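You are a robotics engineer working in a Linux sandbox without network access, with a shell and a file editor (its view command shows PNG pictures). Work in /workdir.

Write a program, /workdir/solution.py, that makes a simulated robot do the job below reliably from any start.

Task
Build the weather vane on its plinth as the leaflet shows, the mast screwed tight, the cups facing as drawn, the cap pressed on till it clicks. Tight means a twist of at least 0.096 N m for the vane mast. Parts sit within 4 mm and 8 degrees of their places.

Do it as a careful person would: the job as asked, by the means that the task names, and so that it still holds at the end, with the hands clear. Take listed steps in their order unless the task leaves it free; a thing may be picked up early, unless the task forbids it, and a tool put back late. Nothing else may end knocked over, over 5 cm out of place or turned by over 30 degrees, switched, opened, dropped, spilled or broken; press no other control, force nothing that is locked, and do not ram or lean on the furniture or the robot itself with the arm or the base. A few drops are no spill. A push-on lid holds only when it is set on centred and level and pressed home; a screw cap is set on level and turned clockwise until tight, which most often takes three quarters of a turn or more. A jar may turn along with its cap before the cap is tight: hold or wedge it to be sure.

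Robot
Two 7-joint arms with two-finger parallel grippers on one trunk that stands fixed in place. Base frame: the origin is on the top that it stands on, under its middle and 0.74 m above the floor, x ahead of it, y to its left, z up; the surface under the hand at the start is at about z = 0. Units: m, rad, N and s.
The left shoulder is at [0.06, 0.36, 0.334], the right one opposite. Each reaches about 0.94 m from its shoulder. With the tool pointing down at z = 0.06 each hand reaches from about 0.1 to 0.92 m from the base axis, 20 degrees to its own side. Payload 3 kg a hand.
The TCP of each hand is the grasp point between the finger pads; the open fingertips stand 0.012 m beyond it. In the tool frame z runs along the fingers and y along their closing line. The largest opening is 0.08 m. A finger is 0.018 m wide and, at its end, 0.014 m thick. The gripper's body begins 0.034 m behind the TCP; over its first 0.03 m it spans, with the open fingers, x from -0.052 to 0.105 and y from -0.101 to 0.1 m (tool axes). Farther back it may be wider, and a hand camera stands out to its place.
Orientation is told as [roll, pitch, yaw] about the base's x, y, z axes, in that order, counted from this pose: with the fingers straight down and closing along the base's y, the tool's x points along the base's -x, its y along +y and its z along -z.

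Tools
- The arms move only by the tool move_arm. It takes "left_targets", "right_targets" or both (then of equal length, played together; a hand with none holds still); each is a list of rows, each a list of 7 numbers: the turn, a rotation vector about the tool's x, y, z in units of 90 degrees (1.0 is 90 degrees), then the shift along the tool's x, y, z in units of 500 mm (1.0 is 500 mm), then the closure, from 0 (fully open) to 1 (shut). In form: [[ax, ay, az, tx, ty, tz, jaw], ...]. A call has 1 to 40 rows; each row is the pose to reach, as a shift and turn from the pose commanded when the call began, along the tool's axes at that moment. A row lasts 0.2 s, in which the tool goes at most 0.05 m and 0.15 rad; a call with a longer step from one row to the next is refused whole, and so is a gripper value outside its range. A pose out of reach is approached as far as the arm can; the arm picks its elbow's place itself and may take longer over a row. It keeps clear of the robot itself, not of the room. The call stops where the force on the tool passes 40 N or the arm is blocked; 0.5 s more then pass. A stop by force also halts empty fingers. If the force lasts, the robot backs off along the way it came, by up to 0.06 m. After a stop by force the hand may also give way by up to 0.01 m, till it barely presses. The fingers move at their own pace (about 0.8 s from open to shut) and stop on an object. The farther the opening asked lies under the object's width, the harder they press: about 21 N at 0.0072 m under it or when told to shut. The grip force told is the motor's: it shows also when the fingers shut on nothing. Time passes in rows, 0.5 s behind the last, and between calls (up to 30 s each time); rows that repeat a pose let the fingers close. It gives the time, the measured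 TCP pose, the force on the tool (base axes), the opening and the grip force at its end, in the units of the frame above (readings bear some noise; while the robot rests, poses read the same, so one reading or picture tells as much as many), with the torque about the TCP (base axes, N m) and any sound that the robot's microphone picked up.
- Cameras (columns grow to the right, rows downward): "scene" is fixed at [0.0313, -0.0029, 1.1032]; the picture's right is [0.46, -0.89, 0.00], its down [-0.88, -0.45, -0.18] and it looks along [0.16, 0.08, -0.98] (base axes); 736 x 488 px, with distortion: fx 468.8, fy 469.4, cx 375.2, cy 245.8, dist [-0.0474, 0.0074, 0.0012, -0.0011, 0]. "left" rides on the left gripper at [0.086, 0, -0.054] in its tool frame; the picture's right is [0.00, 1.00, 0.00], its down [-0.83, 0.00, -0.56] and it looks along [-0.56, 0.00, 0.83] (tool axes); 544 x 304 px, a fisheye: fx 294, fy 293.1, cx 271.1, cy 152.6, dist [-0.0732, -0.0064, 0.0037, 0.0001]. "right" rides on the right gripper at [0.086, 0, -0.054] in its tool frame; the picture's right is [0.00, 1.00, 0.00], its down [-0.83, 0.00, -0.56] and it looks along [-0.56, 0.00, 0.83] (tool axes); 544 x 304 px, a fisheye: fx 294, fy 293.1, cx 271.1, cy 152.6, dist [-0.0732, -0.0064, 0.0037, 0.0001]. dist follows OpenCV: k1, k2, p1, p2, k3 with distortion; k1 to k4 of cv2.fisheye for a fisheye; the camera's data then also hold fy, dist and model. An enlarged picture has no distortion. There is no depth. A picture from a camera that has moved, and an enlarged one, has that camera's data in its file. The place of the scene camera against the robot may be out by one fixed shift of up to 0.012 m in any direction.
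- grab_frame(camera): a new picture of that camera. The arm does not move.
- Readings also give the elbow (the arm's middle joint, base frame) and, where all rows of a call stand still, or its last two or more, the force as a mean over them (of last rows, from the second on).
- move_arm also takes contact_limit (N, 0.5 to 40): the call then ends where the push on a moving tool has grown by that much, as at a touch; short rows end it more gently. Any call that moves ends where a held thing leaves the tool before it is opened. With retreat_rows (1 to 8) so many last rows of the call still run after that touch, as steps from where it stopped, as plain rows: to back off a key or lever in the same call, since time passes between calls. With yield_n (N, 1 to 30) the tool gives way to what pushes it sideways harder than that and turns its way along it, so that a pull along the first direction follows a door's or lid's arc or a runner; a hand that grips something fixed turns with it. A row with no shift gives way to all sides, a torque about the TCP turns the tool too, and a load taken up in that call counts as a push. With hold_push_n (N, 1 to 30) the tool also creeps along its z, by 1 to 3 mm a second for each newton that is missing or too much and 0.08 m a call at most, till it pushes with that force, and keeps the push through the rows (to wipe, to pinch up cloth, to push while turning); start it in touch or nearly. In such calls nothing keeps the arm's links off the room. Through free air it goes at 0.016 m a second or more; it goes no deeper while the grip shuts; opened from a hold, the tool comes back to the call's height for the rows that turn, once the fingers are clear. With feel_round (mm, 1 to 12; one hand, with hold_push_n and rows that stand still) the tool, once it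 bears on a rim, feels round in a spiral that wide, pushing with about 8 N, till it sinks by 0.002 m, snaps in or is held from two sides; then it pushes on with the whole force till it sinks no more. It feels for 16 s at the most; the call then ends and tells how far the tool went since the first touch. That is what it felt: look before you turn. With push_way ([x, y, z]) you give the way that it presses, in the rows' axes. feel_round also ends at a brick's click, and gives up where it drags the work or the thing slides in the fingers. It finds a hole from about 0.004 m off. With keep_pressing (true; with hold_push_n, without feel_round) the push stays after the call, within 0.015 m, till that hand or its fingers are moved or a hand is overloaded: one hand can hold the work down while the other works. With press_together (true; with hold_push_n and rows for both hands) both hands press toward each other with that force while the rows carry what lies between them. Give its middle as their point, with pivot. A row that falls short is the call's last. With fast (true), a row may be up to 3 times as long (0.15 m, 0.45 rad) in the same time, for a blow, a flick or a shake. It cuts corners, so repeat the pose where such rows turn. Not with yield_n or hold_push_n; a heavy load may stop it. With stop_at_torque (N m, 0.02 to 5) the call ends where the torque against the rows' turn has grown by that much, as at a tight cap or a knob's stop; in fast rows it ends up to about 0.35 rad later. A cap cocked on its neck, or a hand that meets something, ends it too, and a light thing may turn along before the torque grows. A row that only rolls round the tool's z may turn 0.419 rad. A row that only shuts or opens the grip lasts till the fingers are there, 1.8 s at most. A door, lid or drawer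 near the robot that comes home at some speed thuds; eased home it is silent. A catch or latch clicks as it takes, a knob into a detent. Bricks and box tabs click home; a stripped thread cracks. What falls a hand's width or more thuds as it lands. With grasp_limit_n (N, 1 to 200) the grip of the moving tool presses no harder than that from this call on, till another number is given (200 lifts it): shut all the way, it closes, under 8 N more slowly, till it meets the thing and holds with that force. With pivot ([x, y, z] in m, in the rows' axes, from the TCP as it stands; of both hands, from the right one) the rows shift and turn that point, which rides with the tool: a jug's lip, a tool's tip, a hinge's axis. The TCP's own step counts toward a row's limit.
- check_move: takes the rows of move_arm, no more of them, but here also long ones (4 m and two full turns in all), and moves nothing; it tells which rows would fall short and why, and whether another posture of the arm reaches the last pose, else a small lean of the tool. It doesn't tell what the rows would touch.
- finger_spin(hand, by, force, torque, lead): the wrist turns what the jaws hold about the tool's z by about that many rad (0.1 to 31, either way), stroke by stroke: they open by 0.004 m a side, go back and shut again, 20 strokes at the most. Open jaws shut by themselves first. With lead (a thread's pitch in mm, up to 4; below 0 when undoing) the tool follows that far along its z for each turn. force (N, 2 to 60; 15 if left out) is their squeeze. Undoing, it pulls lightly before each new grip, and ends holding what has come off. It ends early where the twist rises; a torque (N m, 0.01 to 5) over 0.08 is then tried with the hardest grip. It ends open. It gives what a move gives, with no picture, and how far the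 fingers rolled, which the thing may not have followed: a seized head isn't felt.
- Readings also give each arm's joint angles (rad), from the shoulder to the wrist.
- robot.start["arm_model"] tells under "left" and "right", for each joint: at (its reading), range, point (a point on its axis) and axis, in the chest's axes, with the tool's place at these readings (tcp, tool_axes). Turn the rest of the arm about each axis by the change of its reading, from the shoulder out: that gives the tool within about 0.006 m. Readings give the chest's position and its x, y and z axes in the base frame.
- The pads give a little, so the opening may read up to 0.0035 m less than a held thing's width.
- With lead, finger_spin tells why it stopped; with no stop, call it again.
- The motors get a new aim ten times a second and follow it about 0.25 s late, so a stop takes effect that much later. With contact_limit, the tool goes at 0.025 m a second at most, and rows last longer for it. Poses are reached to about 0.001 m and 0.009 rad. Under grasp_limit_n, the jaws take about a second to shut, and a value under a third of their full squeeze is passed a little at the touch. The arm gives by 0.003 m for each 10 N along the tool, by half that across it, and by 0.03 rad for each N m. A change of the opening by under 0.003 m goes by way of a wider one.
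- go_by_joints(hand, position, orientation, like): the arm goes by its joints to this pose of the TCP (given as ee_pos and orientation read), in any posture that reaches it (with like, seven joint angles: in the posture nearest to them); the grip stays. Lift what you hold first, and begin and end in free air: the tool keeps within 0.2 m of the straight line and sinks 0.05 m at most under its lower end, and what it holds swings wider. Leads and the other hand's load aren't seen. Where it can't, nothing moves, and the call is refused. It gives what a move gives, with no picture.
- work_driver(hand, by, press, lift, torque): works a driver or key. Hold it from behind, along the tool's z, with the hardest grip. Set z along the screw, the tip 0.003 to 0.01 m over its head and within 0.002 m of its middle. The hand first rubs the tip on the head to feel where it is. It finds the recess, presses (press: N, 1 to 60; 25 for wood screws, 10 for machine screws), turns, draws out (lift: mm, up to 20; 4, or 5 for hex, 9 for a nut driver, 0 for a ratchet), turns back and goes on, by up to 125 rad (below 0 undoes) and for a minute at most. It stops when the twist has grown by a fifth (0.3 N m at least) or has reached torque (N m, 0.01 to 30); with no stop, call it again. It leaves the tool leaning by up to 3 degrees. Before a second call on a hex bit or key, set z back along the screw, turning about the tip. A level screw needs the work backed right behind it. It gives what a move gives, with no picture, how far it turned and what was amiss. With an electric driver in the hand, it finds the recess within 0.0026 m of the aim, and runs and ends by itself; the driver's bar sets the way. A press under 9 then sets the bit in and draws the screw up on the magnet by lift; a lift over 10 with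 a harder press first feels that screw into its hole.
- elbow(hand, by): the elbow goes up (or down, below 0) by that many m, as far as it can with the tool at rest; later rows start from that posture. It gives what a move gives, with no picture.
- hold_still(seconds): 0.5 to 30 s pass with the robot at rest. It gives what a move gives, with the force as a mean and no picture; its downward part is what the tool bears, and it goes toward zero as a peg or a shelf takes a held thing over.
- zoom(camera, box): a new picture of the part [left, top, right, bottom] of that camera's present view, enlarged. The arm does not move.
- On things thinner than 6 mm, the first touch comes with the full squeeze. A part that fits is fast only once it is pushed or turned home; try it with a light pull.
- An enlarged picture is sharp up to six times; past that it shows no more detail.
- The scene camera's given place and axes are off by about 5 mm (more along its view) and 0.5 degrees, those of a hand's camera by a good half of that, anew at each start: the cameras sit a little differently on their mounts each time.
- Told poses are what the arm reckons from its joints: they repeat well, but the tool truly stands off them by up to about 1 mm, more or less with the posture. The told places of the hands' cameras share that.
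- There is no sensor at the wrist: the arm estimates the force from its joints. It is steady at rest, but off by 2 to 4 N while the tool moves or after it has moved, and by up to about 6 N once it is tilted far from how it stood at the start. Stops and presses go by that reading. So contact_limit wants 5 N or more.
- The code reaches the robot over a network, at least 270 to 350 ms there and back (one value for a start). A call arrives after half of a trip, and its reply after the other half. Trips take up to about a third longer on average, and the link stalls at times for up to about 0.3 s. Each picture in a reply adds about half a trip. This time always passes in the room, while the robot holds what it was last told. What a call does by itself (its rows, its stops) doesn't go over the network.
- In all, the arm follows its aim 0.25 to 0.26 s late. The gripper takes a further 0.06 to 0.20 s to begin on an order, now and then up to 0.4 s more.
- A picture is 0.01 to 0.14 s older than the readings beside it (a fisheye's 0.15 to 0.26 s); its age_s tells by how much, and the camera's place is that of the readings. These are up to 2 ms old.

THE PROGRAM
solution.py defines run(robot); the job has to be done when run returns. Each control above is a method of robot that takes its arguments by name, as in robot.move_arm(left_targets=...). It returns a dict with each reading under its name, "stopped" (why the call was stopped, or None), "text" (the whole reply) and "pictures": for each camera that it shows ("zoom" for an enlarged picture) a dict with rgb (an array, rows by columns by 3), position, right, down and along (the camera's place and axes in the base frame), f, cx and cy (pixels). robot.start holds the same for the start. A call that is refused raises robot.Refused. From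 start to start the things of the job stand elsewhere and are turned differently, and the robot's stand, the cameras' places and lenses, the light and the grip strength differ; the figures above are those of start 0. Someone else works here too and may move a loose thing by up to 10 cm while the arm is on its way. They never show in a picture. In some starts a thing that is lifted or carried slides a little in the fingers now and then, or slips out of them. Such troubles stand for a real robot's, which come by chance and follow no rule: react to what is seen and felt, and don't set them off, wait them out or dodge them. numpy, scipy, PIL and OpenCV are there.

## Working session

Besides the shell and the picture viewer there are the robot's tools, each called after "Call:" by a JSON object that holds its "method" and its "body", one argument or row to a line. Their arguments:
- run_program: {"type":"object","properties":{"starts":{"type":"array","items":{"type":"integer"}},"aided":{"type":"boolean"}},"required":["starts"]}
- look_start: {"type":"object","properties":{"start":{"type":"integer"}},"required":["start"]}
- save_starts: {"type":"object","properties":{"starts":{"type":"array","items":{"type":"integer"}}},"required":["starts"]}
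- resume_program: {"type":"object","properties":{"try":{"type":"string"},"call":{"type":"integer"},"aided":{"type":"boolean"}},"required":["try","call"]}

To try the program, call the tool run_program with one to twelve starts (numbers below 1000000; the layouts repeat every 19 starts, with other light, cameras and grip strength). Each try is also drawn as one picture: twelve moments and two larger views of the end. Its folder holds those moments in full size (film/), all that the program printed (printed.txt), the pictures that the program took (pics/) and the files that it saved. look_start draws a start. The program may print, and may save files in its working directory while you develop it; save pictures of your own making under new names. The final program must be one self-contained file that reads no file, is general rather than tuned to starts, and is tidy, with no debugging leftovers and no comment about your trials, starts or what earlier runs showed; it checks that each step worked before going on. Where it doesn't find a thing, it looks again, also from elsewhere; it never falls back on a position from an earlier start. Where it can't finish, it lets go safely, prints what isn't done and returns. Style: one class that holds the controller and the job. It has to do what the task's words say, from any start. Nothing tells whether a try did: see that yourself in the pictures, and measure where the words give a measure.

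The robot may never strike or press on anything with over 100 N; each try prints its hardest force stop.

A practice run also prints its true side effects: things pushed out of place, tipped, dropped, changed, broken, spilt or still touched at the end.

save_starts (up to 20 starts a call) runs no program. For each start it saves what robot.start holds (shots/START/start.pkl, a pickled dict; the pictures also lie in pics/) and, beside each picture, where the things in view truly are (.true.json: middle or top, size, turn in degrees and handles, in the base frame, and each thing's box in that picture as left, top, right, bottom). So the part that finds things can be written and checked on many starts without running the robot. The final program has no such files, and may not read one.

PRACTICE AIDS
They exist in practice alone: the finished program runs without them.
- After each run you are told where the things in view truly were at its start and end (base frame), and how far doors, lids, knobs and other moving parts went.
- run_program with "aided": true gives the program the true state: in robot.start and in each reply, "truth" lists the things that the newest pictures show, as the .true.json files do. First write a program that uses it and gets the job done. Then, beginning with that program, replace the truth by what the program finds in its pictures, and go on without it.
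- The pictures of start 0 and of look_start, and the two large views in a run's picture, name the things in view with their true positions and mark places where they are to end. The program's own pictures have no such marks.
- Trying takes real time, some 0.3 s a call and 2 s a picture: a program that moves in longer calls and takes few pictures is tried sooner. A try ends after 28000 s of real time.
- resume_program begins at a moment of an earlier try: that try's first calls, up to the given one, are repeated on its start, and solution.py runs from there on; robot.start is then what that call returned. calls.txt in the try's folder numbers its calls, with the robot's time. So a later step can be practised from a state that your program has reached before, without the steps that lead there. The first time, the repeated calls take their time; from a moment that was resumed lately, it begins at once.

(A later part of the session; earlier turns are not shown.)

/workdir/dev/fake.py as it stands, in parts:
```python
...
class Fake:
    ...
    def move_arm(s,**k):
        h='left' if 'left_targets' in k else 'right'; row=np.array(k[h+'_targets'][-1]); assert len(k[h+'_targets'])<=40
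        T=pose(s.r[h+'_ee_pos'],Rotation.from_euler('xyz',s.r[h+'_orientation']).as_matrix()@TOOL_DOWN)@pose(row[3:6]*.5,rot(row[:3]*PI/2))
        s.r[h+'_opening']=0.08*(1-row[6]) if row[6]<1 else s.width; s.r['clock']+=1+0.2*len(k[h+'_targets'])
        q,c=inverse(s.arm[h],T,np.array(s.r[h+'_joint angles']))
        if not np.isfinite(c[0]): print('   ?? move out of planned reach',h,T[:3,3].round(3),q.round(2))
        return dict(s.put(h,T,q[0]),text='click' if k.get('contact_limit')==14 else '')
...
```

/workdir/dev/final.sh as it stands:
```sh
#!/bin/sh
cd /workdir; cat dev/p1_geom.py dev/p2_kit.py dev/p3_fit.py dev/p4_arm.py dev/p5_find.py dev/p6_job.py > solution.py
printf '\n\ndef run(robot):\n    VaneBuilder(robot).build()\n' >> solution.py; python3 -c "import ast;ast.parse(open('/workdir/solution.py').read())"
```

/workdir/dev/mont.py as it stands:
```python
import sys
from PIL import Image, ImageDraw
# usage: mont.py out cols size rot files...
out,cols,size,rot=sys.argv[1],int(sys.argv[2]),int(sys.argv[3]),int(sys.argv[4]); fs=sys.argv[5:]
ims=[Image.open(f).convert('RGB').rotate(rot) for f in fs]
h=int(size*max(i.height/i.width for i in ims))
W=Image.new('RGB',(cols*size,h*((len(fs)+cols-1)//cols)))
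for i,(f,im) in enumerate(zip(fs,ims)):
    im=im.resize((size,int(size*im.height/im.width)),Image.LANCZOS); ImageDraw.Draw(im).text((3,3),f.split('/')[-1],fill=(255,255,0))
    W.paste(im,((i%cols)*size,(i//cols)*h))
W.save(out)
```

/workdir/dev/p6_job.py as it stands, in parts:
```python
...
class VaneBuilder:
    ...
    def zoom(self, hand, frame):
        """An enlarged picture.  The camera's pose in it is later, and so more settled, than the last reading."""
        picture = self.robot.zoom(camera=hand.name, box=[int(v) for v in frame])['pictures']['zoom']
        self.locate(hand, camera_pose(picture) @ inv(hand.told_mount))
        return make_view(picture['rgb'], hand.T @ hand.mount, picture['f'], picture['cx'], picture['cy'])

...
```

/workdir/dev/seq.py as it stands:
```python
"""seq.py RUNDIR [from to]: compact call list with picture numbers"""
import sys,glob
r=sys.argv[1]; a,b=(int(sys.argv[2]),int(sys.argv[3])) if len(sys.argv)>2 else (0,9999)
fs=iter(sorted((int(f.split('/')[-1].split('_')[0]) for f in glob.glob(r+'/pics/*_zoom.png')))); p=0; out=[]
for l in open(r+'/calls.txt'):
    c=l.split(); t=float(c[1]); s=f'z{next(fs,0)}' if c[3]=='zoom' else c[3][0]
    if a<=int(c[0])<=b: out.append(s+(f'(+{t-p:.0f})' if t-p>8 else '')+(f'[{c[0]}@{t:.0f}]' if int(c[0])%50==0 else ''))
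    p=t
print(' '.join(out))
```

Call:
{"method": "run_program", "body": {
  "starts": [114,115,116,117,118,119]
}}

```text
start 114: the program ran to its end; ended at 1342 s after 644 calls; force stops 0; side effects: none; picture: runs/026_start114/film.png
truly, at the start (base frame, m): north tile middle [0.245, 0.365, 0.044], turned 0.0 degrees; east tile middle [0.245, 0.265, 0.044], turned 0.0 degrees; south tile middle [0.245, 0.415, 0.044], turned 0.0 degrees; west tile middle [0.245, 0.315, 0.044], turned 0.0 degrees; bearing bead middle [0.47, 0.17, 0.026], turned -90.0 degrees; arrow shaft middle [0.455, 0.355, 0.029], turned -90.0 degrees; arrow head middle [0.36, 0.273, 0.041], turned -90.0 degrees; tail fin middle [0.36, 0.415, 0.044], turned -90.0 degrees; spacer tube middle [0.47, 0.105, 0.04], turned -90.0 degrees; rotor cross middle [0.405, -0.195, 0.03], turned -45.0 degrees; wind cup middle [0.198, 0.03, 0.047], turned 19.0 degrees; wind cup middle [0.196, 0.189, 0.047], turned -122.0 degrees; wind cup middle [0.204, -0.217, 0.047], turned 107.0 degrees; wind cup middle [0.245, -0.275, 0.048], turned -90.0 degrees; vane mast middle [0.47, -0.04, 0.115], turned -90.0 degrees; spindle cap middle [0.47, 0.035, 0.028], turned -90.0 degrees
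truly, at the end (base frame, m): north tile middle [0.357, 0.095, 0.056], turned -90.0 degrees; east tile middle [0.304, 0.042, 0.056], turned 0.0 degrees; south tile middle [0.251, 0.095, 0.056], turned -90.0 degrees; west tile middle [0.304, 0.148, 0.056], turned 0.0 degrees; bearing bead middle [0.304, 0.095, 0.135], turned 113.0 degrees; arrow shaft middle [0.305, 0.095, 0.152], turned 90.0 degrees; arrow head middle [0.304, 0.003, 0.169], turned -90.0 degrees; tail fin middle [0.305, 0.184, 0.172], turned -91.0 degrees; spacer tube middle [0.305, 0.095, 0.183], turned -90.0 degrees; rotor cross middle [0.304, 0.095, 0.215], turned 0.0 degrees; wind cup middle [0.305, 0.029, 0.232], turned -90.0 degrees; wind cup middle [0.238, 0.095, 0.232], turned -180.0 degrees; wind cup middle [0.304, 0.161, 0.232], turned 90.0 degrees; wind cup middle [0.37, 0.095, 0.232], turned 1.0 degrees; vane mast middle [0.305, 0.095, 0.14], turned -90.0 degrees; spindle cap middle [0.305, 0.095, 0.237], turned -124.0 degrees
Trying again, as the fin has slid in the fingers.
The weather vane is built.

start 115: the program ran to its end; ended at 1139 s after 576 calls; force stops 0; side effects: none; picture: runs/026_start115/film.png
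truly, at the start (base frame, m): north tile middle [0.245, 0.165, 0.044], turned 0.0 degrees; east tile middle [0.245, 0.065, 0.044], turned 0.0 degrees; south tile middle [0.245, 0.215, 0.044], turned 0.0 degrees; west tile middle [0.245, 0.115, 0.044], turned 0.0 degrees; bearing bead middle [0.47, -0.03, 0.026], turned -90.0 degrees; arrow shaft middle [0.455, 0.155, 0.029], turned -90.0 degrees; arrow head middle [0.36, 0.073, 0.041], turned -90.0 degrees; tail fin middle [0.36, 0.215, 0.044], turned -90.0 degrees; spacer tube middle [0.47, -0.095, 0.04], turned -90.0 degrees; rotor cross middle [0.405, -0.395, 0.03], turned -45.0 degrees; wind cup middle [0.307, -0.207, 0.047], turned -7.0 degrees; wind cup middle [0.207, -0.313, 0.047], turned 176.0 degrees; wind cup middle [0.396, -0.246, 0.047], turned 154.0 degrees; wind cup middle [0.195, -0.479, 0.047], turned -62.0 degrees; vane mast middle [0.47, -0.24, 0.115], turned -90.0 degrees; spindle cap middle [0.47, -0.165, 0.028], turned -90.0 degrees
truly, at the end (base frame, m): north tile middle [0.358, -0.106, 0.056], turned -91.0 degrees; east tile middle [0.305, -0.158, 0.056], turned 0.0 degrees; south tile middle [0.252, -0.104, 0.056], turned 89.0 degrees; west tile middle [0.306, -0.052, 0.056], turned 179.0 degrees; bearing bead middle [0.305, -0.105, 0.135], turned 142.0 degrees; arrow shaft middle [0.305, -0.105, 0.152], turned -91.0 degrees; arrow head middle [0.304, -0.196, 0.169], turned -91.0 degrees; tail fin middle [0.306, -0.015, 0.172], turned -91.0 degrees; spacer tube middle [0.305, -0.105, 0.183], turned -1.0 degrees; rotor cross middle [0.305, -0.105, 0.215], turned -1.0 degrees; wind cup middle [0.304, -0.171, 0.232], turned -91.0 degrees; wind cup middle [0.371, -0.106, 0.232], turned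 -1.0 degrees; wind cup middle [0.239, -0.104, 0.232], turned 178.0 degrees; wind cup middle [0.306, -0.039, 0.232], turned 89.0 degrees; vane mast middle [0.305, -0.105, 0.14], turned -61.0 degrees; spindle cap middle [0.305, -0.105, 0.237], turned 179.0 degrees
The weather vane is built.

start 116: the program ran to its end; ended at 1127 s after 580 calls; force stops 0; side effects: none; picture: runs/026_start116/film.png
truly, at the start (base frame, m): north tile middle [0.245, 0.315, 0.044], turned 0.0 degrees; east tile middle [0.245, 0.215, 0.044], turned 0.0 degrees; south tile middle [0.245, 0.365, 0.044], turned 0.0 degrees; west tile middle [0.245, 0.265, 0.044], turned 0.0 degrees; bearing bead middle [0.47, 0.12, 0.026], turned -90.0 degrees; arrow shaft middle [0.455, 0.305, 0.029], turned -90.0 degrees; arrow head middle [0.36, 0.223, 0.041], turned -90.0 degrees; tail fin middle [0.36, 0.365, 0.044], turned -90.0 degrees; spacer tube middle [0.47, 0.055, 0.04], turned -90.0 degrees; rotor cross middle [0.405, -0.245, 0.03], turned -45.0 degrees; wind cup middle [0.216, -0.284, 0.047], turned 38.0 degrees; wind cup middle [0.201, 0.005, 0.047], turned 158.0 degrees; wind cup middle [0.28, 0.155, 0.047], turned -54.0 degrees; wind cup middle [0.232, -0.36, 0.047], turned 88.0 degrees; vane mast middle [0.47, -0.09, 0.115], turned -90.0 degrees; spindle cap middle [0.47, -0.015, 0.028], turned -90.0 degrees
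truly, at the end (base frame, m): north tile middle [0.358, 0.045, 0.056], turned -90.0 degrees; east tile middle [0.305, -0.008, 0.056], turned 0.0 degrees; south tile middle [0.252, 0.045, 0.056], turned -90.0 degrees; west tile middle [0.305, 0.099, 0.056], turned 0.0 degrees; bearing bead middle [0.304, 0.046, 0.135], turned -150.0 degrees; arrow shaft middle [0.305, 0.045, 0.152], turned 91.0 degrees; arrow head middle [0.306, -0.047, 0.169], turned -89.0 degrees; tail fin middle [0.303, 0.134, 0.172], turned -90.0 degrees; spacer tube middle [0.305, 0.045, 0.183], turned -30.0 degrees; rotor cross middle [0.305, 0.045, 0.215], turned 0.0 degrees; wind cup middle [0.304, -0.021, 0.232], turned -90.0 degrees; wind cup middle [0.239, 0.046, 0.232], turned 180.0 degrees; wind cup middle [0.371, 0.045, 0.232], turned 0.0 degrees; wind cup middle [0.305, 0.111, 0.232], turned 90.0 degrees; vane mast middle [0.305, 0.045, 0.14], turned -59.0 degrees; spindle cap middle [0.305, 0.045, 0.238], turned 25.0 degrees
Trying again, as the cup has slid in the fingers.
The weather vane is built.

start 117: the program ran to its end; ended at 1111 s after 563 calls; force stops 0; side effects: none; picture: runs/026_start117/film.png
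truly, at the start (base frame, m): north tile middle [0.245, 0.265, 0.044], turned 0.0 degrees; east tile middle [0.245, 0.165, 0.044], turned 0.0 degrees; south tile middle [0.245, 0.315, 0.044], turned 0.0 degrees; west tile middle [0.245, 0.215, 0.044], turned 0.0 degrees; bearing bead middle [0.47, 0.07, 0.026], turned -90.0 degrees; arrow shaft middle [0.455, 0.255, 0.029], turned -90.0 degrees; arrow head middle [0.36, 0.173, 0.041], turned -90.0 degrees; tail fin middle [0.36, 0.315, 0.044], turned -90.0 degrees; spacer tube middle [0.47, 0.005, 0.04], turned -90.0 degrees; rotor cross middle [0.405, -0.295, 0.03], turned -45.0 degrees; wind cup middle [0.426, -0.115, 0.047], turned 89.0 degrees; wind cup middle [0.417, 0.014, 0.047], turned -42.0 degrees; wind cup middle [0.206, -0.235, 0.047], turned -79.0 degrees; wind cup middle [0.217, -0.406, 0.047], turned 170.0 degrees; vane mast middle [0.47, -0.14, 0.115], turned -90.0 degrees; spindle cap middle [0.47, -0.065, 0.028], turned -90.0 degrees
truly, at the end (base frame, m): north tile middle [0.358, -0.005, 0.056], turned -90.0 degrees; east tile middle [0.305, -0.057, 0.056], turned 0.0 degrees; south tile middle [0.252, -0.004, 0.056], turned -91.0 degrees; west tile middle [0.305, 0.049, 0.056], turned 0.0 degrees; bearing bead middle [0.305, -0.004, 0.135], turned -30.0 degrees; arrow shaft middle [0.305, -0.004, 0.152], turned 90.0 degrees; arrow head middle [0.305, -0.096, 0.169], turned -90.0 degrees; tail fin middle [0.306, 0.085, 0.172], turned -90.0 degrees; spacer tube middle [0.305, -0.004, 0.183], turned -29.0 degrees; rotor cross middle [0.305, -0.004, 0.215], turned -1.0 degrees; wind cup middle [0.304, -0.07, 0.232], turned -91.0 degrees; wind cup middle [0.371, -0.006, 0.232], turned 0.0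 degrees; wind cup middle [0.307, 0.062, 0.232], turned 89.0 degrees; wind cup middle [0.239, -0.003, 0.232], turned 179.0 degrees; vane mast middle [0.305, -0.005, 0.14], turned -60.0 degrees; spindle cap middle [0.305, -0.004, 0.238], turned -126.0 degrees
Trying again, as the cap is not where it was.
The weather vane is built.

start 118: the program ran to its end; ended at 1247 s after 610 calls; force stops 1, the hardest at 40 N; side effects: none; picture: runs/026_start118/film.png
truly, at the start (base frame, m): north tile middle [0.245, 0.265, 0.044], turned 0.0 degrees; east tile middle [0.245, 0.165, 0.044], turned 0.0 degrees; south tile middle [0.245, 0.315, 0.044], turned 0.0 degrees; west tile middle [0.245, 0.215, 0.044], turned 0.0 degrees; bearing bead middle [0.47, 0.07, 0.026], turned -90.0 degrees; arrow shaft middle [0.455, 0.255, 0.029], turned -90.0 degrees; arrow head middle [0.36, 0.173, 0.041], turned -90.0 degrees; tail fin middle [0.36, 0.315, 0.044], turned -90.0 degrees; spacer tube middle [0.47, 0.005, 0.04], turned -90.0 degrees; rotor cross middle [0.405, -0.295, 0.03], turned -45.0 degrees; wind cup middle [0.256, -0.263, 0.047], turned 61.0 degrees; wind cup middle [0.416, -0.069, 0.047], turned 64.0 degrees; wind cup middle [0.385, -0.148, 0.047], turned -138.0 degrees; wind cup middle [0.263, -0.334, 0.033], turned -7.0 degrees; vane mast middle [0.47, -0.14, 0.115], turned -90.0 degrees; spindle cap middle [0.47, -0.065, 0.028], turned -90.0 degrees
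truly, at the end (base frame, m): north tile middle [0.358, -0.005, 0.056], turned -90.0 degrees; east tile middle [0.304, -0.057, 0.056], turned 0.0 degrees; south tile middle [0.252, -0.004, 0.056], turned -90.0 degrees; west tile middle [0.305, 0.048, 0.056], turned 0.0 degrees; bearing bead middle [0.305, -0.004, 0.135], turned -150.0 degrees; arrow shaft middle [0.305, -0.005, 0.152], turned 90.0 degrees; arrow head middle [0.305, -0.097, 0.169], turned -90.0 degrees; tail fin middle [0.305, 0.084, 0.172], turned -91.0 degrees; spacer tube middle [0.305, -0.005, 0.183], turned -30.0 degrees; rotor cross middle [0.305, -0.005, 0.215], turned 0.0 degrees; wind cup middle [0.304, -0.071, 0.232], turned -90.0 degrees; wind cup middle [0.371, -0.005, 0.232], turned 0.0 degrees; wind cup middle [0.239, -0.004, 0.232], turned -179.0 degrees; wind cup middle [0.305, 0.061, 0.232], turned 90.0 degrees; vane mast middle [0.305, -0.005, 0.14], turned -89.0 degrees; spindle cap middle [0.305, -0.004, 0.238], turned 178.0 degrees
Trying again, as the cup is not where it was.
Trying again, as stopped in row 1 (right hand): the force on the tool passed its limit at 40 N (the readings are from after the stop); the commanded pose is now the measured one.
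The weather vane is built.

start 119: the program ran to its end; ended at 1235 s after 603 calls; force stops 0; side effects: none; picture: runs/026_start119/film.png
truly, at the start (base frame, m): north tile middle [0.245, 0.265, 0.044], turned 0.0 degrees; east tile middle [0.245, 0.165, 0.044], turned 0.0 degrees; south tile middle [0.245, 0.315, 0.044], turned 0.0 degrees; west tile middle [0.245, 0.215, 0.044], turned 0.0 degrees; bearing bead middle [0.47, 0.07, 0.026], turned -90.0 degrees; arrow shaft middle [0.455, 0.255, 0.029], turned -90.0 degrees; arrow head middle [0.36, 0.173, 0.041], turned -90.0 degrees; tail fin middle [0.36, 0.315, 0.044], turned -90.0 degrees; spacer tube middle [0.47, 0.005, 0.04], turned -90.0 degrees; rotor cross middle [0.405, -0.295, 0.03], turned -45.0 degrees; wind cup middle [0.189, -0.252, 0.047], turned 93.0 degrees; wind cup middle [0.21, -0.15, 0.047], turned -114.0 degrees; wind cup middle [0.318, -0.133, 0.047], turned 156.0 degrees; wind cup middle [0.304, -0.374, 0.035], turned -73.0 degrees; vane mast middle [0.47, -0.14, 0.115], turned -90.0 degrees; spindle cap middle [0.47, -0.065, 0.028], turned -90.0 degrees
truly, at the end (base frame, m): north tile middle [0.358, -0.005, 0.056], turned -90.0 degrees; east tile middle [0.305, -0.058, 0.056], turned 0.0 degrees; south tile middle [0.252, -0.005, 0.056], turned -90.0 degrees; west tile middle [0.305, 0.048, 0.056], turned 0.0 degrees; bearing bead middle [0.305, -0.004, 0.135], turned 179.0 degrees; arrow shaft middle [0.305, -0.005, 0.152], turned 89.0 degrees; arrow head middle [0.304, -0.097, 0.169], turned -90.0 degrees; tail fin middle [0.306, 0.084, 0.172], turned -91.0 degrees; spacer tube middle [0.305, -0.005, 0.183], turned 1.0 degrees; rotor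 cross middle [0.305, -0.005, 0.215], turned 0.0 degrees; wind cup middle [0.304, -0.07, 0.232], turned -91.0 degrees; wind cup middle [0.37, -0.005, 0.232], turned 0.0 degrees; wind cup middle [0.305, 0.062, 0.232], turned 89.0 degrees; wind cup middle [0.239, -0.004, 0.232], turned 180.0 degrees; vane mast middle [0.305, -0.005, 0.14], turned -58.0 degrees; spindle cap middle [0.305, -0.005, 0.237], turned 88.0 degrees
Trying again, as the cup is not to be seen at its seat.
Trying again, as the cup does not sit right.
The weather vane is built.
```

```bash
cd /workdir; python3 dev/seq.py runs/026_start118 | tail -c 1500; echo; tail -32 runs/026_start116/calls.txt | tr '\n' ';'; echo; sed -n 40,100p runs/026_start119/calls.txt | cut -d' ' -f1,4 | tr '\n' ';'; echo;  python3 dev/seq.py runs/026_start119 | tail -c 1100
```

```text
m z216 z217 m m z220 z221 m g z225 m m m[200@529] z229 g g(+9) g g g z236 z237 m z239 z240 m z242 z243 m z245 z246 m m z249 z250 m g g g z256 m m m z260 g g g g g z266 z267 m z269 z270 m z273 z274 m z276 z277 m m z280 z281[250@616] m g z284 m m m z288 g g g g z293 z294 m z297 z298 m z300 z301 m z303 z304 m m z307 z308 m g g g z313 m m m z317 g g g g z323 z324 m z326 z327 m z329 z330 m z332 z333[300@701] m m z336 z337 m g g z342 m m m z346 g g z349 z350 m z352 z353 m z355 z356 m z358 z359 m m z362 z363 g g m g g z370 m m m z374 g g g m g z380 z381 m z383 z384 m[350@784] z386 z387 m z389 z390 m z393 z394 m m z397 z398 g m g g z403 m m m z407 g g g z411 z412 m z414 z415 m z417 z418 m z421 z422 m z424 z425 m m z428 z429 m g g g z434 m m m[400@863] m g m g z442 z443 z444 z445 z446 z447 g g z451 z452 z453 z454 z455 z456 g(+24) z458 g z460 g m g z464 m m m z469 g g z472 z473 m z475 z476 m z478 z479 m z481 z482 m m z485 z486 g g m[450@973] g g z492 m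 m m z497 g g m g z502 z503 m z505 z506 m z508 z509 m z511 z512 m m z515 z516 m g g z520 m m m z524 g g g g z530 z531 m z533 z534 m z536 z537 m z539 z540 m[500@1059] m z543 z544 m g g z548 m m m z552 g g g z556 z557 m z559 z560 m z563 z564 m z566 z567 m m z570 z571 g g m g g z577 m m m z581 g m g z585 z586 m z588 z589 m z591 z592[550@1141] m z594 z595 m m m z600 z601 m g z604 m m m z608 g g g m g z614 z615 m z617 z618 m z620 z621 m z623 z624 m m z627 z628 m g z631 m m m m m m m m z641 g m g[600@1235] z645 z646 z647 z648 z649 z650 g g g g

548 1079.4 s move_arm;549 1079.7 s zoom;550 1080.2 s zoom;551 1083.4 s move_arm;552 1085.3 s move_arm;553 1085.6 s zoom;554 1086.1 s zoom;555 1089.1 s move_arm;556 1090.2 s go_by_joints;557 1090.5 s zoom;558 1093.2 s move_arm;559 1094.6 s move_arm;560 1097.8 s move_arm;561 1098.9 s move_arm;562 1103.2 s move_arm;563 1104.2 s move_arm;564 1105.4 s move_arm;565 1107.3 s move_arm;566 1107.6 s zoom;567 1109.5 s move_arm;568 1112.2 s go_by_joints;569 1114.4 s go_by_joints;570 1114.7 s zoom;571 1115.2 s zoom;572 1115.7 s zoom;573 1116.2 s zoom;574 1116.7 s zoom;575 1117.2 s zoom;576 1122.8 s go_by_joints;577 1124.9 s go_by_joints;578 1126.0 s go_by_joints;579 1127.0 s go_by_joints;
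40 go_by_joints;41 go_by_joints;42 zoom;43 move_arm;44 move_arm;45 move_arm;46 move_arm;47 move_arm;48 zoom;49 move_arm;50 go_by_joints;51 go_by_joints;52 zoom;53 move_arm;54 move_arm;55 move_arm;56 zoom;57 go_by_joints;58 move_arm;59 go_by_joints;60 go_by_joints;61 go_by_joints;62 zoom;63 zoom;64 move_arm;65 zoom;66 zoom;67 move_arm;68 zoom;69 zoom;70 move_arm;71 zoom;72 zoom;73 move_arm;74 move_arm;75 zoom;76 zoom;77 go_by_joints;78 go_by_joints;79 move_arm;80 go_by_joints;81 go_by_joints;82 zoom;83 move_arm;84 finger_spin;85 finger_spin;86 move_arm;87 move_arm;88 move_arm;89 go_by_joints;90 go_by_joints;91 zoom;92 move_arm;93 move_arm;94 move_arm;95 move_arm;96 move_arm;97 move_arm;98 move_arm;99 move_arm;100 move_arm;
z335 m[300@678] m z338 z339 g g m g g z345 m m m z349 g g m g z355 z356 m z358 z359 m z361 z362 m z364 z365 m z367 z368 m m z371 z372 g m g z376 m m m z381 g g g z385 z386 m z388[350@766] z389 m z391 z392 m z394 z395 m z397 z398 m m z401 z402 m g g z407 m m m z411 g g g g z416 z417 m z419 z420 m z422 z423 m z425 z426 m m z430 z431 g m g g z436 m m m z440[400@856] g g m g z445 z446 m z448 z449 m z451 z452 m z455 z456 m z458 z459 m m z462 z463 m g g g z468 m m m z472 g g g g m g z479 z480 m z482 z483 m z486 z487 m z489 z490 m z492[450@937] z493 m m z496 z497 g m g g g z503 m m m z507 g g m g z512 z513 m z516 z517 m z519 z520 m z522 z523 m z525 g g z528 z529 m z531 z532 m z534 z535 m(+8) z538 z539 m z541 z542 m m[500@1044] m z546 z547 m g g z551 z552 z553 z554 z555 z556 g g z559 z560 z561 z562 z563 z564 m(+8) g z567 m m m z572 g g g g g z578 z579 m z581 z582 m z584 z585 m z587 z588 m m z591 z592 m g(+9) g[550@1141] g g z599 m m m z603 g g g g z609 z610 m z612 z613 m z615 z616 m z618 z619 m m z622 z623 g m g z627 m m m m m m m m z637 g m g z641 z642 z643 z644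 z645 z646 g g[600@1232] g g
```

```bash
cd /workdir; python3 dev/seq.py runs/026_start118 | head -c 1100; echo; f(){ r=$1; shift; for n in "$@"; do ls runs/026_start$r/pics/${n}_*.png; done; }; python3 dev/mont.py /tmp/m.png 6 300 0 $(f 118 434 446 458 460 464 469) $(f 119 507 512 513 522 523 541 542 546 547) $(f 116 $(ls runs/026_start116/pics | grep zoom.png | cut -d_ -f1 | sort -n | tail -7 | head -1)) $(f 115 $(ls runs/026_start115/pics | grep zoom.png | cut -d_ -f1 | sort -n | tail -7 | head -1)) $(f 118 641); grep -n "" runs/026_start118/calls.txt | sed -n '396,404p' | tr '\n' ';'
```

```text
g g z3 z4 z5 z7 z8 z9 z10 z11 z12 z13 g(+32) g z17 z18 z19 z20 z21 z22 g(+23) z25 g z27 g g z31 g z34 g g z38 g g z42 m(+19) g z46 m g m g z52 z53 z54 z55 z56 z58 g g[50@135] z62 z63 z64 z65 z66 z67 g(+21) z70 g g z73 g g m g z79 m m m z84 g g g z89 z90 m z92 z93 m z95 z96 m z98 z99 m m z103 z104 m g z107 m f(+62) f(+38) m m g g m g[100@331] g z121 m m m m m m m m m m m m m m m m m g z143 z144 g(+16) m g g z150 m m m z154 g g z157 m m m m m z164 m g g z168 m m m z173 g g[150@453] g g g z179 z180 m z183 z184 m z186 z187 m z189 z190 m m z193 z194 m g g z198 m m m z203 g g g z207 z208 m z210 z211 m z213 z214 m z216 z217 m m z220 z221 m g z225 m m m[200@529] z229 g g(+9) g g g z236 z237 m z239 z240 m z242 z243 m z245 z246 m m z249 z250 m g g g z256 m m m z260 g g g g g z266 z267 m z269 z270 m z273 z274 m z276 z277 m m z280 z281[250@616] m g z284 m m m z288 g g g g z293 z294 m z297 z298 m z300 z301 m z303 z304 m m z307 z308 m g g g z313 m m m z317 g g g g z323 z324 m z326 z327 m z329 z330 m z332 z333[300@701] m m z336 z337 m g g z342 m m m z346 g g z349 z350 m z352 z353 m z355 z356 m z358
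396:396 857.9 s go_by_joints;397:397 858.2 s zoom;398:398 861.0 s move_arm;399:399 862.1 s move_arm;400:400 863.4 s move_arm;401:401 865.6 s move_arm;402:402 870.3 s go_by_joints;403:403 871.7 s move_arm;404:404 874.2 s go_by_joints;
```

View /tmp/m.png

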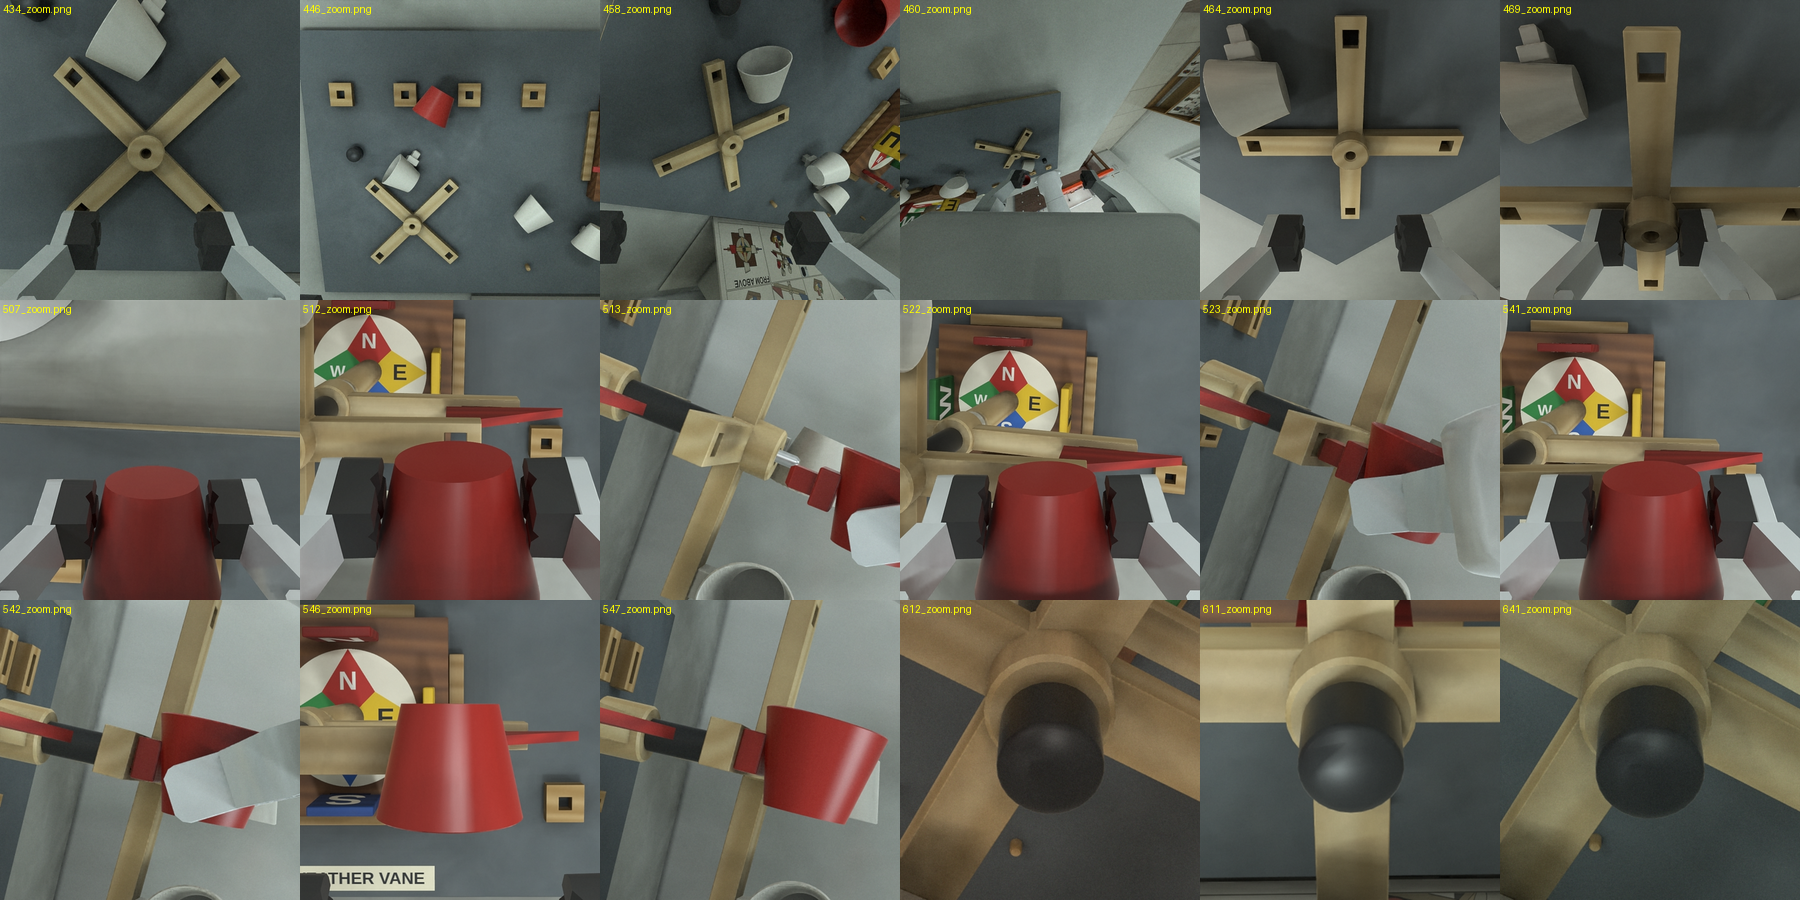

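```bash
cd /workdir; cp solution.py dev/bak/solution_026.py; cat > solution.py <<'E'
def run(robot):
    h='left' if robot.start['left_opening']<0.01 else 'right'
    def sound(r): return [l[:200] for l in r['text'].split('\n') if not l.startswith(('left_','right_','clock','chest','truth'))]
    def truth(tag):
        r=robot.zoom(camera=h,box=[170,40,370,240])
        print(tag,[(t['name'],t['centre'],{k:v for k,v in t.items() if k not in('name','centre','size','box','yaw','handles')}) for t in r.get('truth',[]) if 'cap' in t['name']])
    truth('before'); z0=robot.start[h+'_ee_pos'][2]; print(z0)
    for limit in 14,25,32,38:
        r=robot.move_arm(**{h+'_targets':[[0,0,0,0,0,0.002*k,1] for k in range(1,24)]},contact_limit=limit)
        print(limit,r[h+'_ee_pos'],r[h+'_wrist_force'],sound(r)); truth('pressed')
        up=(z0-r[h+'_ee_pos'][2])/0.5
        r=robot.move_arm(**{h+'_targets':[[0,0,0,0,0,-up*k/3,1] for k in range(1,4)]}); print('   up',r[h+'_ee_pos'],sound(r)); truth('released')
E
```

```text
(no output)
```

Call:
{"method": "resume_program", "body": {
  "try": "026_start116",
  "call": 559,
  "aided": true
}}

```text
start 116: the program ran to its end; ended at 1119 s after 17 calls; force stops 0; side effects: none; picture: runs/027_start116/film.png
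truly, at the start (base frame, m): north tile middle [0.245, 0.315, 0.044], turned 0.0 degrees; east tile middle [0.245, 0.215, 0.044], turned 0.0 degrees; south tile middle [0.245, 0.365, 0.044], turned 0.0 degrees; west tile middle [0.245, 0.265, 0.044], turned 0.0 degrees; bearing bead middle [0.47, 0.12, 0.026], turned -90.0 degrees; arrow shaft middle [0.455, 0.305, 0.029], turned -90.0 degrees; arrow head middle [0.36, 0.223, 0.041], turned -90.0 degrees; tail fin middle [0.36, 0.365, 0.044], turned -90.0 degrees; spacer tube middle [0.47, 0.055, 0.04], turned -90.0 degrees; rotor cross middle [0.405, -0.245, 0.03], turned -45.0 degrees; wind cup middle [0.216, -0.284, 0.047], turned 38.0 degrees; wind cup middle [0.201, 0.005, 0.047], turned 158.0 degrees; wind cup middle [0.28, 0.155, 0.047], turned -54.0 degrees; wind cup middle [0.232, -0.36, 0.047], turned 88.0 degrees; vane mast middle [0.47, -0.09, 0.115], turned -90.0 degrees; spindle cap middle [0.47, -0.015, 0.028], turned -90.0 degrees
truly, at the end (base frame, m): north tile middle [0.358, 0.045, 0.056], turned -90.0 degrees; east tile middle [0.305, -0.008, 0.056], turned 0.0 degrees; south tile middle [0.252, 0.045, 0.056], turned -90.0 degrees; west tile middle [0.305, 0.098, 0.056], turned 0.0 degrees; bearing bead middle [0.305, 0.045, 0.135], turned -150.0 degrees; arrow shaft middle [0.305, 0.045, 0.152], turned 91.0 degrees; arrow head middle [0.306, -0.047, 0.169], turned -89.0 degrees; tail fin middle [0.304, 0.134, 0.172], turned -89.0 degrees; spacer tube middle [0.305, 0.045, 0.183], turned -30.0 degrees; rotor cross middle [0.305, 0.045, 0.215], turned 0.0 degrees; wind cup middle [0.305, -0.022, 0.231], turned -90.0 degrees; wind cup middle [0.239, 0.045, 0.232], turned -180.0 degrees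; wind cup middle [0.371, 0.044, 0.232], turned 0.0 degrees; wind cup middle [0.409, 0.243, 0.033], turned 72.0 degrees; vane mast middle [0.305, 0.045, 0.14], turned -59.0 degrees; spindle cap middle [0.305, 0.045, 0.237], turned 25.0 degrees
before [('spindle cap', [0.305, 0.045, 0.238], {'tilt': 0, 'foot_top_z': [0.229, 0.247]})]
0.264
14 [0.3063, 0.0461, 0.2584] [1.1, -2.3, 0.4] ["left joints allow a turn about the tool's z of: [5.76, -0.698]", 'heard: snap', "stopped in row 13 (left hand): the force on the tool changed by as much as was asked; the commanded pose now lies on the row's line, as far along as the tool got"]
pressed [('spindle cap', [0.305, 0.045, 0.237], {'tilt': 0, 'foot_top_z': [0.228, 0.246]})]
   up [0.3063, 0.0462, 0.2636] ["left joints allow a turn about the tool's z of: [5.76, -0.698]"]
released [('spindle cap', [0.305, 0.045, 0.237], {'tilt': 0, 'foot_top_z': [0.228, 0.246]})]
25 [0.3062, 0.0461, 0.2584] [1.7, -1.2, 1.8] ["left joints allow a turn about the tool's z of: [5.76, -0.698]", "stopped in row 18 (left hand): the force on the tool changed by as much as was asked; the commanded pose now lies on the row's line, as far along as the tool got"]
pressed [('spindle cap', [0.305, 0.045, 0.237], {'tilt': 0, 'foot_top_z': [0.228, 0.246]})]
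   up [0.3057, 0.0465, 0.2631] ["left joints allow a turn about the tool's z of: [5.76, -0.698]"]
released [('spindle cap', [0.305, 0.045, 0.237], {'tilt': 0, 'foot_top_z': [0.228, 0.246]})]
32 [0.3064, 0.0462, 0.2583] [0.7, -0.4, 1.6] ["left joints allow a turn about the tool's z of: [5.76, -0.698]", "stopped in row 21 (left hand): the force on the tool changed by as much as was asked; the commanded pose now lies on the row's line, as far along as the tool got"]
pressed [('spindle cap', [0.305, 0.045, 0.237], {'tilt': 0, 'foot_top_z': [0.228, 0.246]})]
   up [0.3057, 0.0466, 0.2634] ["left joints allow a turn about the tool's z of: [5.76, -0.698]"]
released [('spindle cap', [0.305, 0.045, 0.237], {'tilt': 0, 'foot_top_z': [0.228, 0.246]})]
38 [0.3068, 0.0451, 0.2583] [1.9, -0.9, 3.6] ["left joints allow a turn about the tool's z of: [5.76, -0.698]", "stopped in row 23 (left hand): the force on the tool changed by as much as was asked; the commanded pose now lies on the row's line, as far along as the tool got"]
pressed [('spindle cap', [0.305, 0.045, 0.237], {'tilt': 0, 'foot_top_z': [0.228, 0.246]})]
   up [0.3066, 0.0454, 0.2637] ["left joints allow a turn about the tool's z of: [5.76, -0.698]"]
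released [('spindle cap', [0.305, 0.045, 0.237], {'tilt': 0, 'foot_top_z': [0.228, 0.246]})]
```

```bash
cd /workdir && sh dev/final.sh && cmp solution.py dev/bak/solution_026.py && echo same && wc solution.py && ls runs | tail -20
```

```text
same
 1858 12230 99432 solution.py
020_start103
020_start104
020_start105
022_start0
023_start104
024_start106
024_start107
024_start108
024_start109
024_start110
024_start111
024_start112
024_start113
026_start114
026_start115
026_start116
026_start117
026_start118
026_start119
027_start116
```

```bash
cd /workdir && grep -n "def " dev/p6_job.py && grep -n "snap\|click" dev/p*.py
```

```text
26:def make_thing(name, colour, base=None, place=(0, 0, 0), yaw=0.0, entry=None, proud=0):
38:def leaflet(plinth):
57:def among(thing, things):
61:def levelled(T):
68:    def __init__(self, robot):
84:    def make_hand(self, name, side):
96:    def floor(self):
99:    def ground(self, points):
106:    def place(self, seat):
110:    def goal(self, seat):
117:    def build(self):
132:    def take_step(self, step):
150:    def advance(self, step):
170:    def next_pick(self, waiting):
189:    def deliver(self, hand, due):
199:    def withdraw(self):
212:    def go_to(self, option):
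224:    def reach_for(self, option, leeways):
243:    def pick(self, option):
255:    def holding(self, hand, T):
262:    def let_go(self, hand):
270:    def back_off(self, hand):
280:    def set_aside(self, hand):
300:    def set_in(self, option):
320:    def check_seated(self, hand, part, proud=0.0):
326:    def find_hole(self, hand, part):
345:    def height(self, part):
348:    def sits(self, part):
357:    def askew(self, base):
361:    def turn_true(self, hand, base):
368:    def swing(self, hand, point, turn):
373:    def true_up(self, *parts):
388:    def best_way(self, parts, grips_of, roll=0):
399:    def tighten(self, mast):
419:    def spin_down(self, mast):
436:    def press_home(self, cap):
455:    def plan(self, part, seat, balls, spare=4.5 * MM):
465:    def plan_held(self, hand, seat):
470:    def plan_aside(self, part, anyhow=False):
483:    def plan_sweep(self, mast):
500:    def will_be_handy(self, part, T):
510:    def spots(self, part, anyhow=False, makeshifts=()):
531:    def pickings(self, hand, part, grips_, balls):
544:    def settings(self, hand, part, grips_, seat, balls, spare):
557:    def in_reach(self, hand, part, options, balls):
572:    def cheapest(chains):
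588:    def hand_risk(option):
610:    def arm_risk(self, option):
615:    def headroom(self, T, boxes):
620:    def known(self, *left_out):
623:    def surroundings(self, *left_out):
629:    def robot_balls(hand, q):
637:    def gaps(self, hand, postures, boxes, balls):
652:    def hand_boxes(self, hand):
658:    def make_room(self, option):
665:    def park(self, hand):
671:    def travel(self, hand, T, q):
680:    def follow(self, hand, route, end):
694:    def route(self, hand, goal, rounds=2):
702:        def risk(first, last):
739:    def vias(self, hand, ends, count):
750:    def look(self, hand, centre, radius):
760:    def zoom(self, hand, frame):
766:    def calibrate(self, hand):
774:    def overview(self, first):
789:    def survey(self):
816:    def look_closer(self, part, found):
830:    def sort_out(self, views, found, wide):
843:    def find_turn(self, views, base):
846:        def belief(turn):
854:    def find_plinth(self, views):
869:    def find_part(self, views, part, found, last_seen, needed, thorough):
884:    def map_board(self, views):
903:    def hand_models(self):
906:    def inspect(self, hand, thing, leeways):
911:    def watch(self, hand, part):
937:    def measure(self, views, thing, leeways):
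950:    def trials(self, thing, leeways):
967:    def accept(self, trial):
975:    def unloaded(self, thing):
980:    def carry(self, base, T):
987:    def post_watcher(self, option):
999:    def view_from_aside(self, hand, target, screens, balls, dislike):
1030:    def in_view(hand, point):
1036:    def told_pose(self, name):
1040:    def read(self):
1047:    def locate(hand, T):
1052:    def call(self, control, **arguments):
1058:    def move(self, hand, *poses, pace=0.04, **options):
1072:    def after_move(self, hand, aim, reply, touching=False):
1084:    def open(self, hand, opening, limit=200):
dev/p6_job.py:79:        self.unsure, self.clicked, self.tried, self.suspect = True, False, None, None
dev/p6_job.py:251:        self.clicked = False
dev/p6_job.py:437:        """Presses the cap with the shut fingertips, harder each time, until it has clicked and is right down."""
dev/p6_job.py:444:            if limit < 30 or not self.clicked:
dev/p6_job.py:449:        if not (cap.built and self.clicked):
dev/p6_job.py:450:            raise RuntimeError('the cap has not clicked home')
dev/p6_job.py:1055:        self.clicked |= 'snap' in self.reading['text'] or 'click' in self.reading['text']
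```

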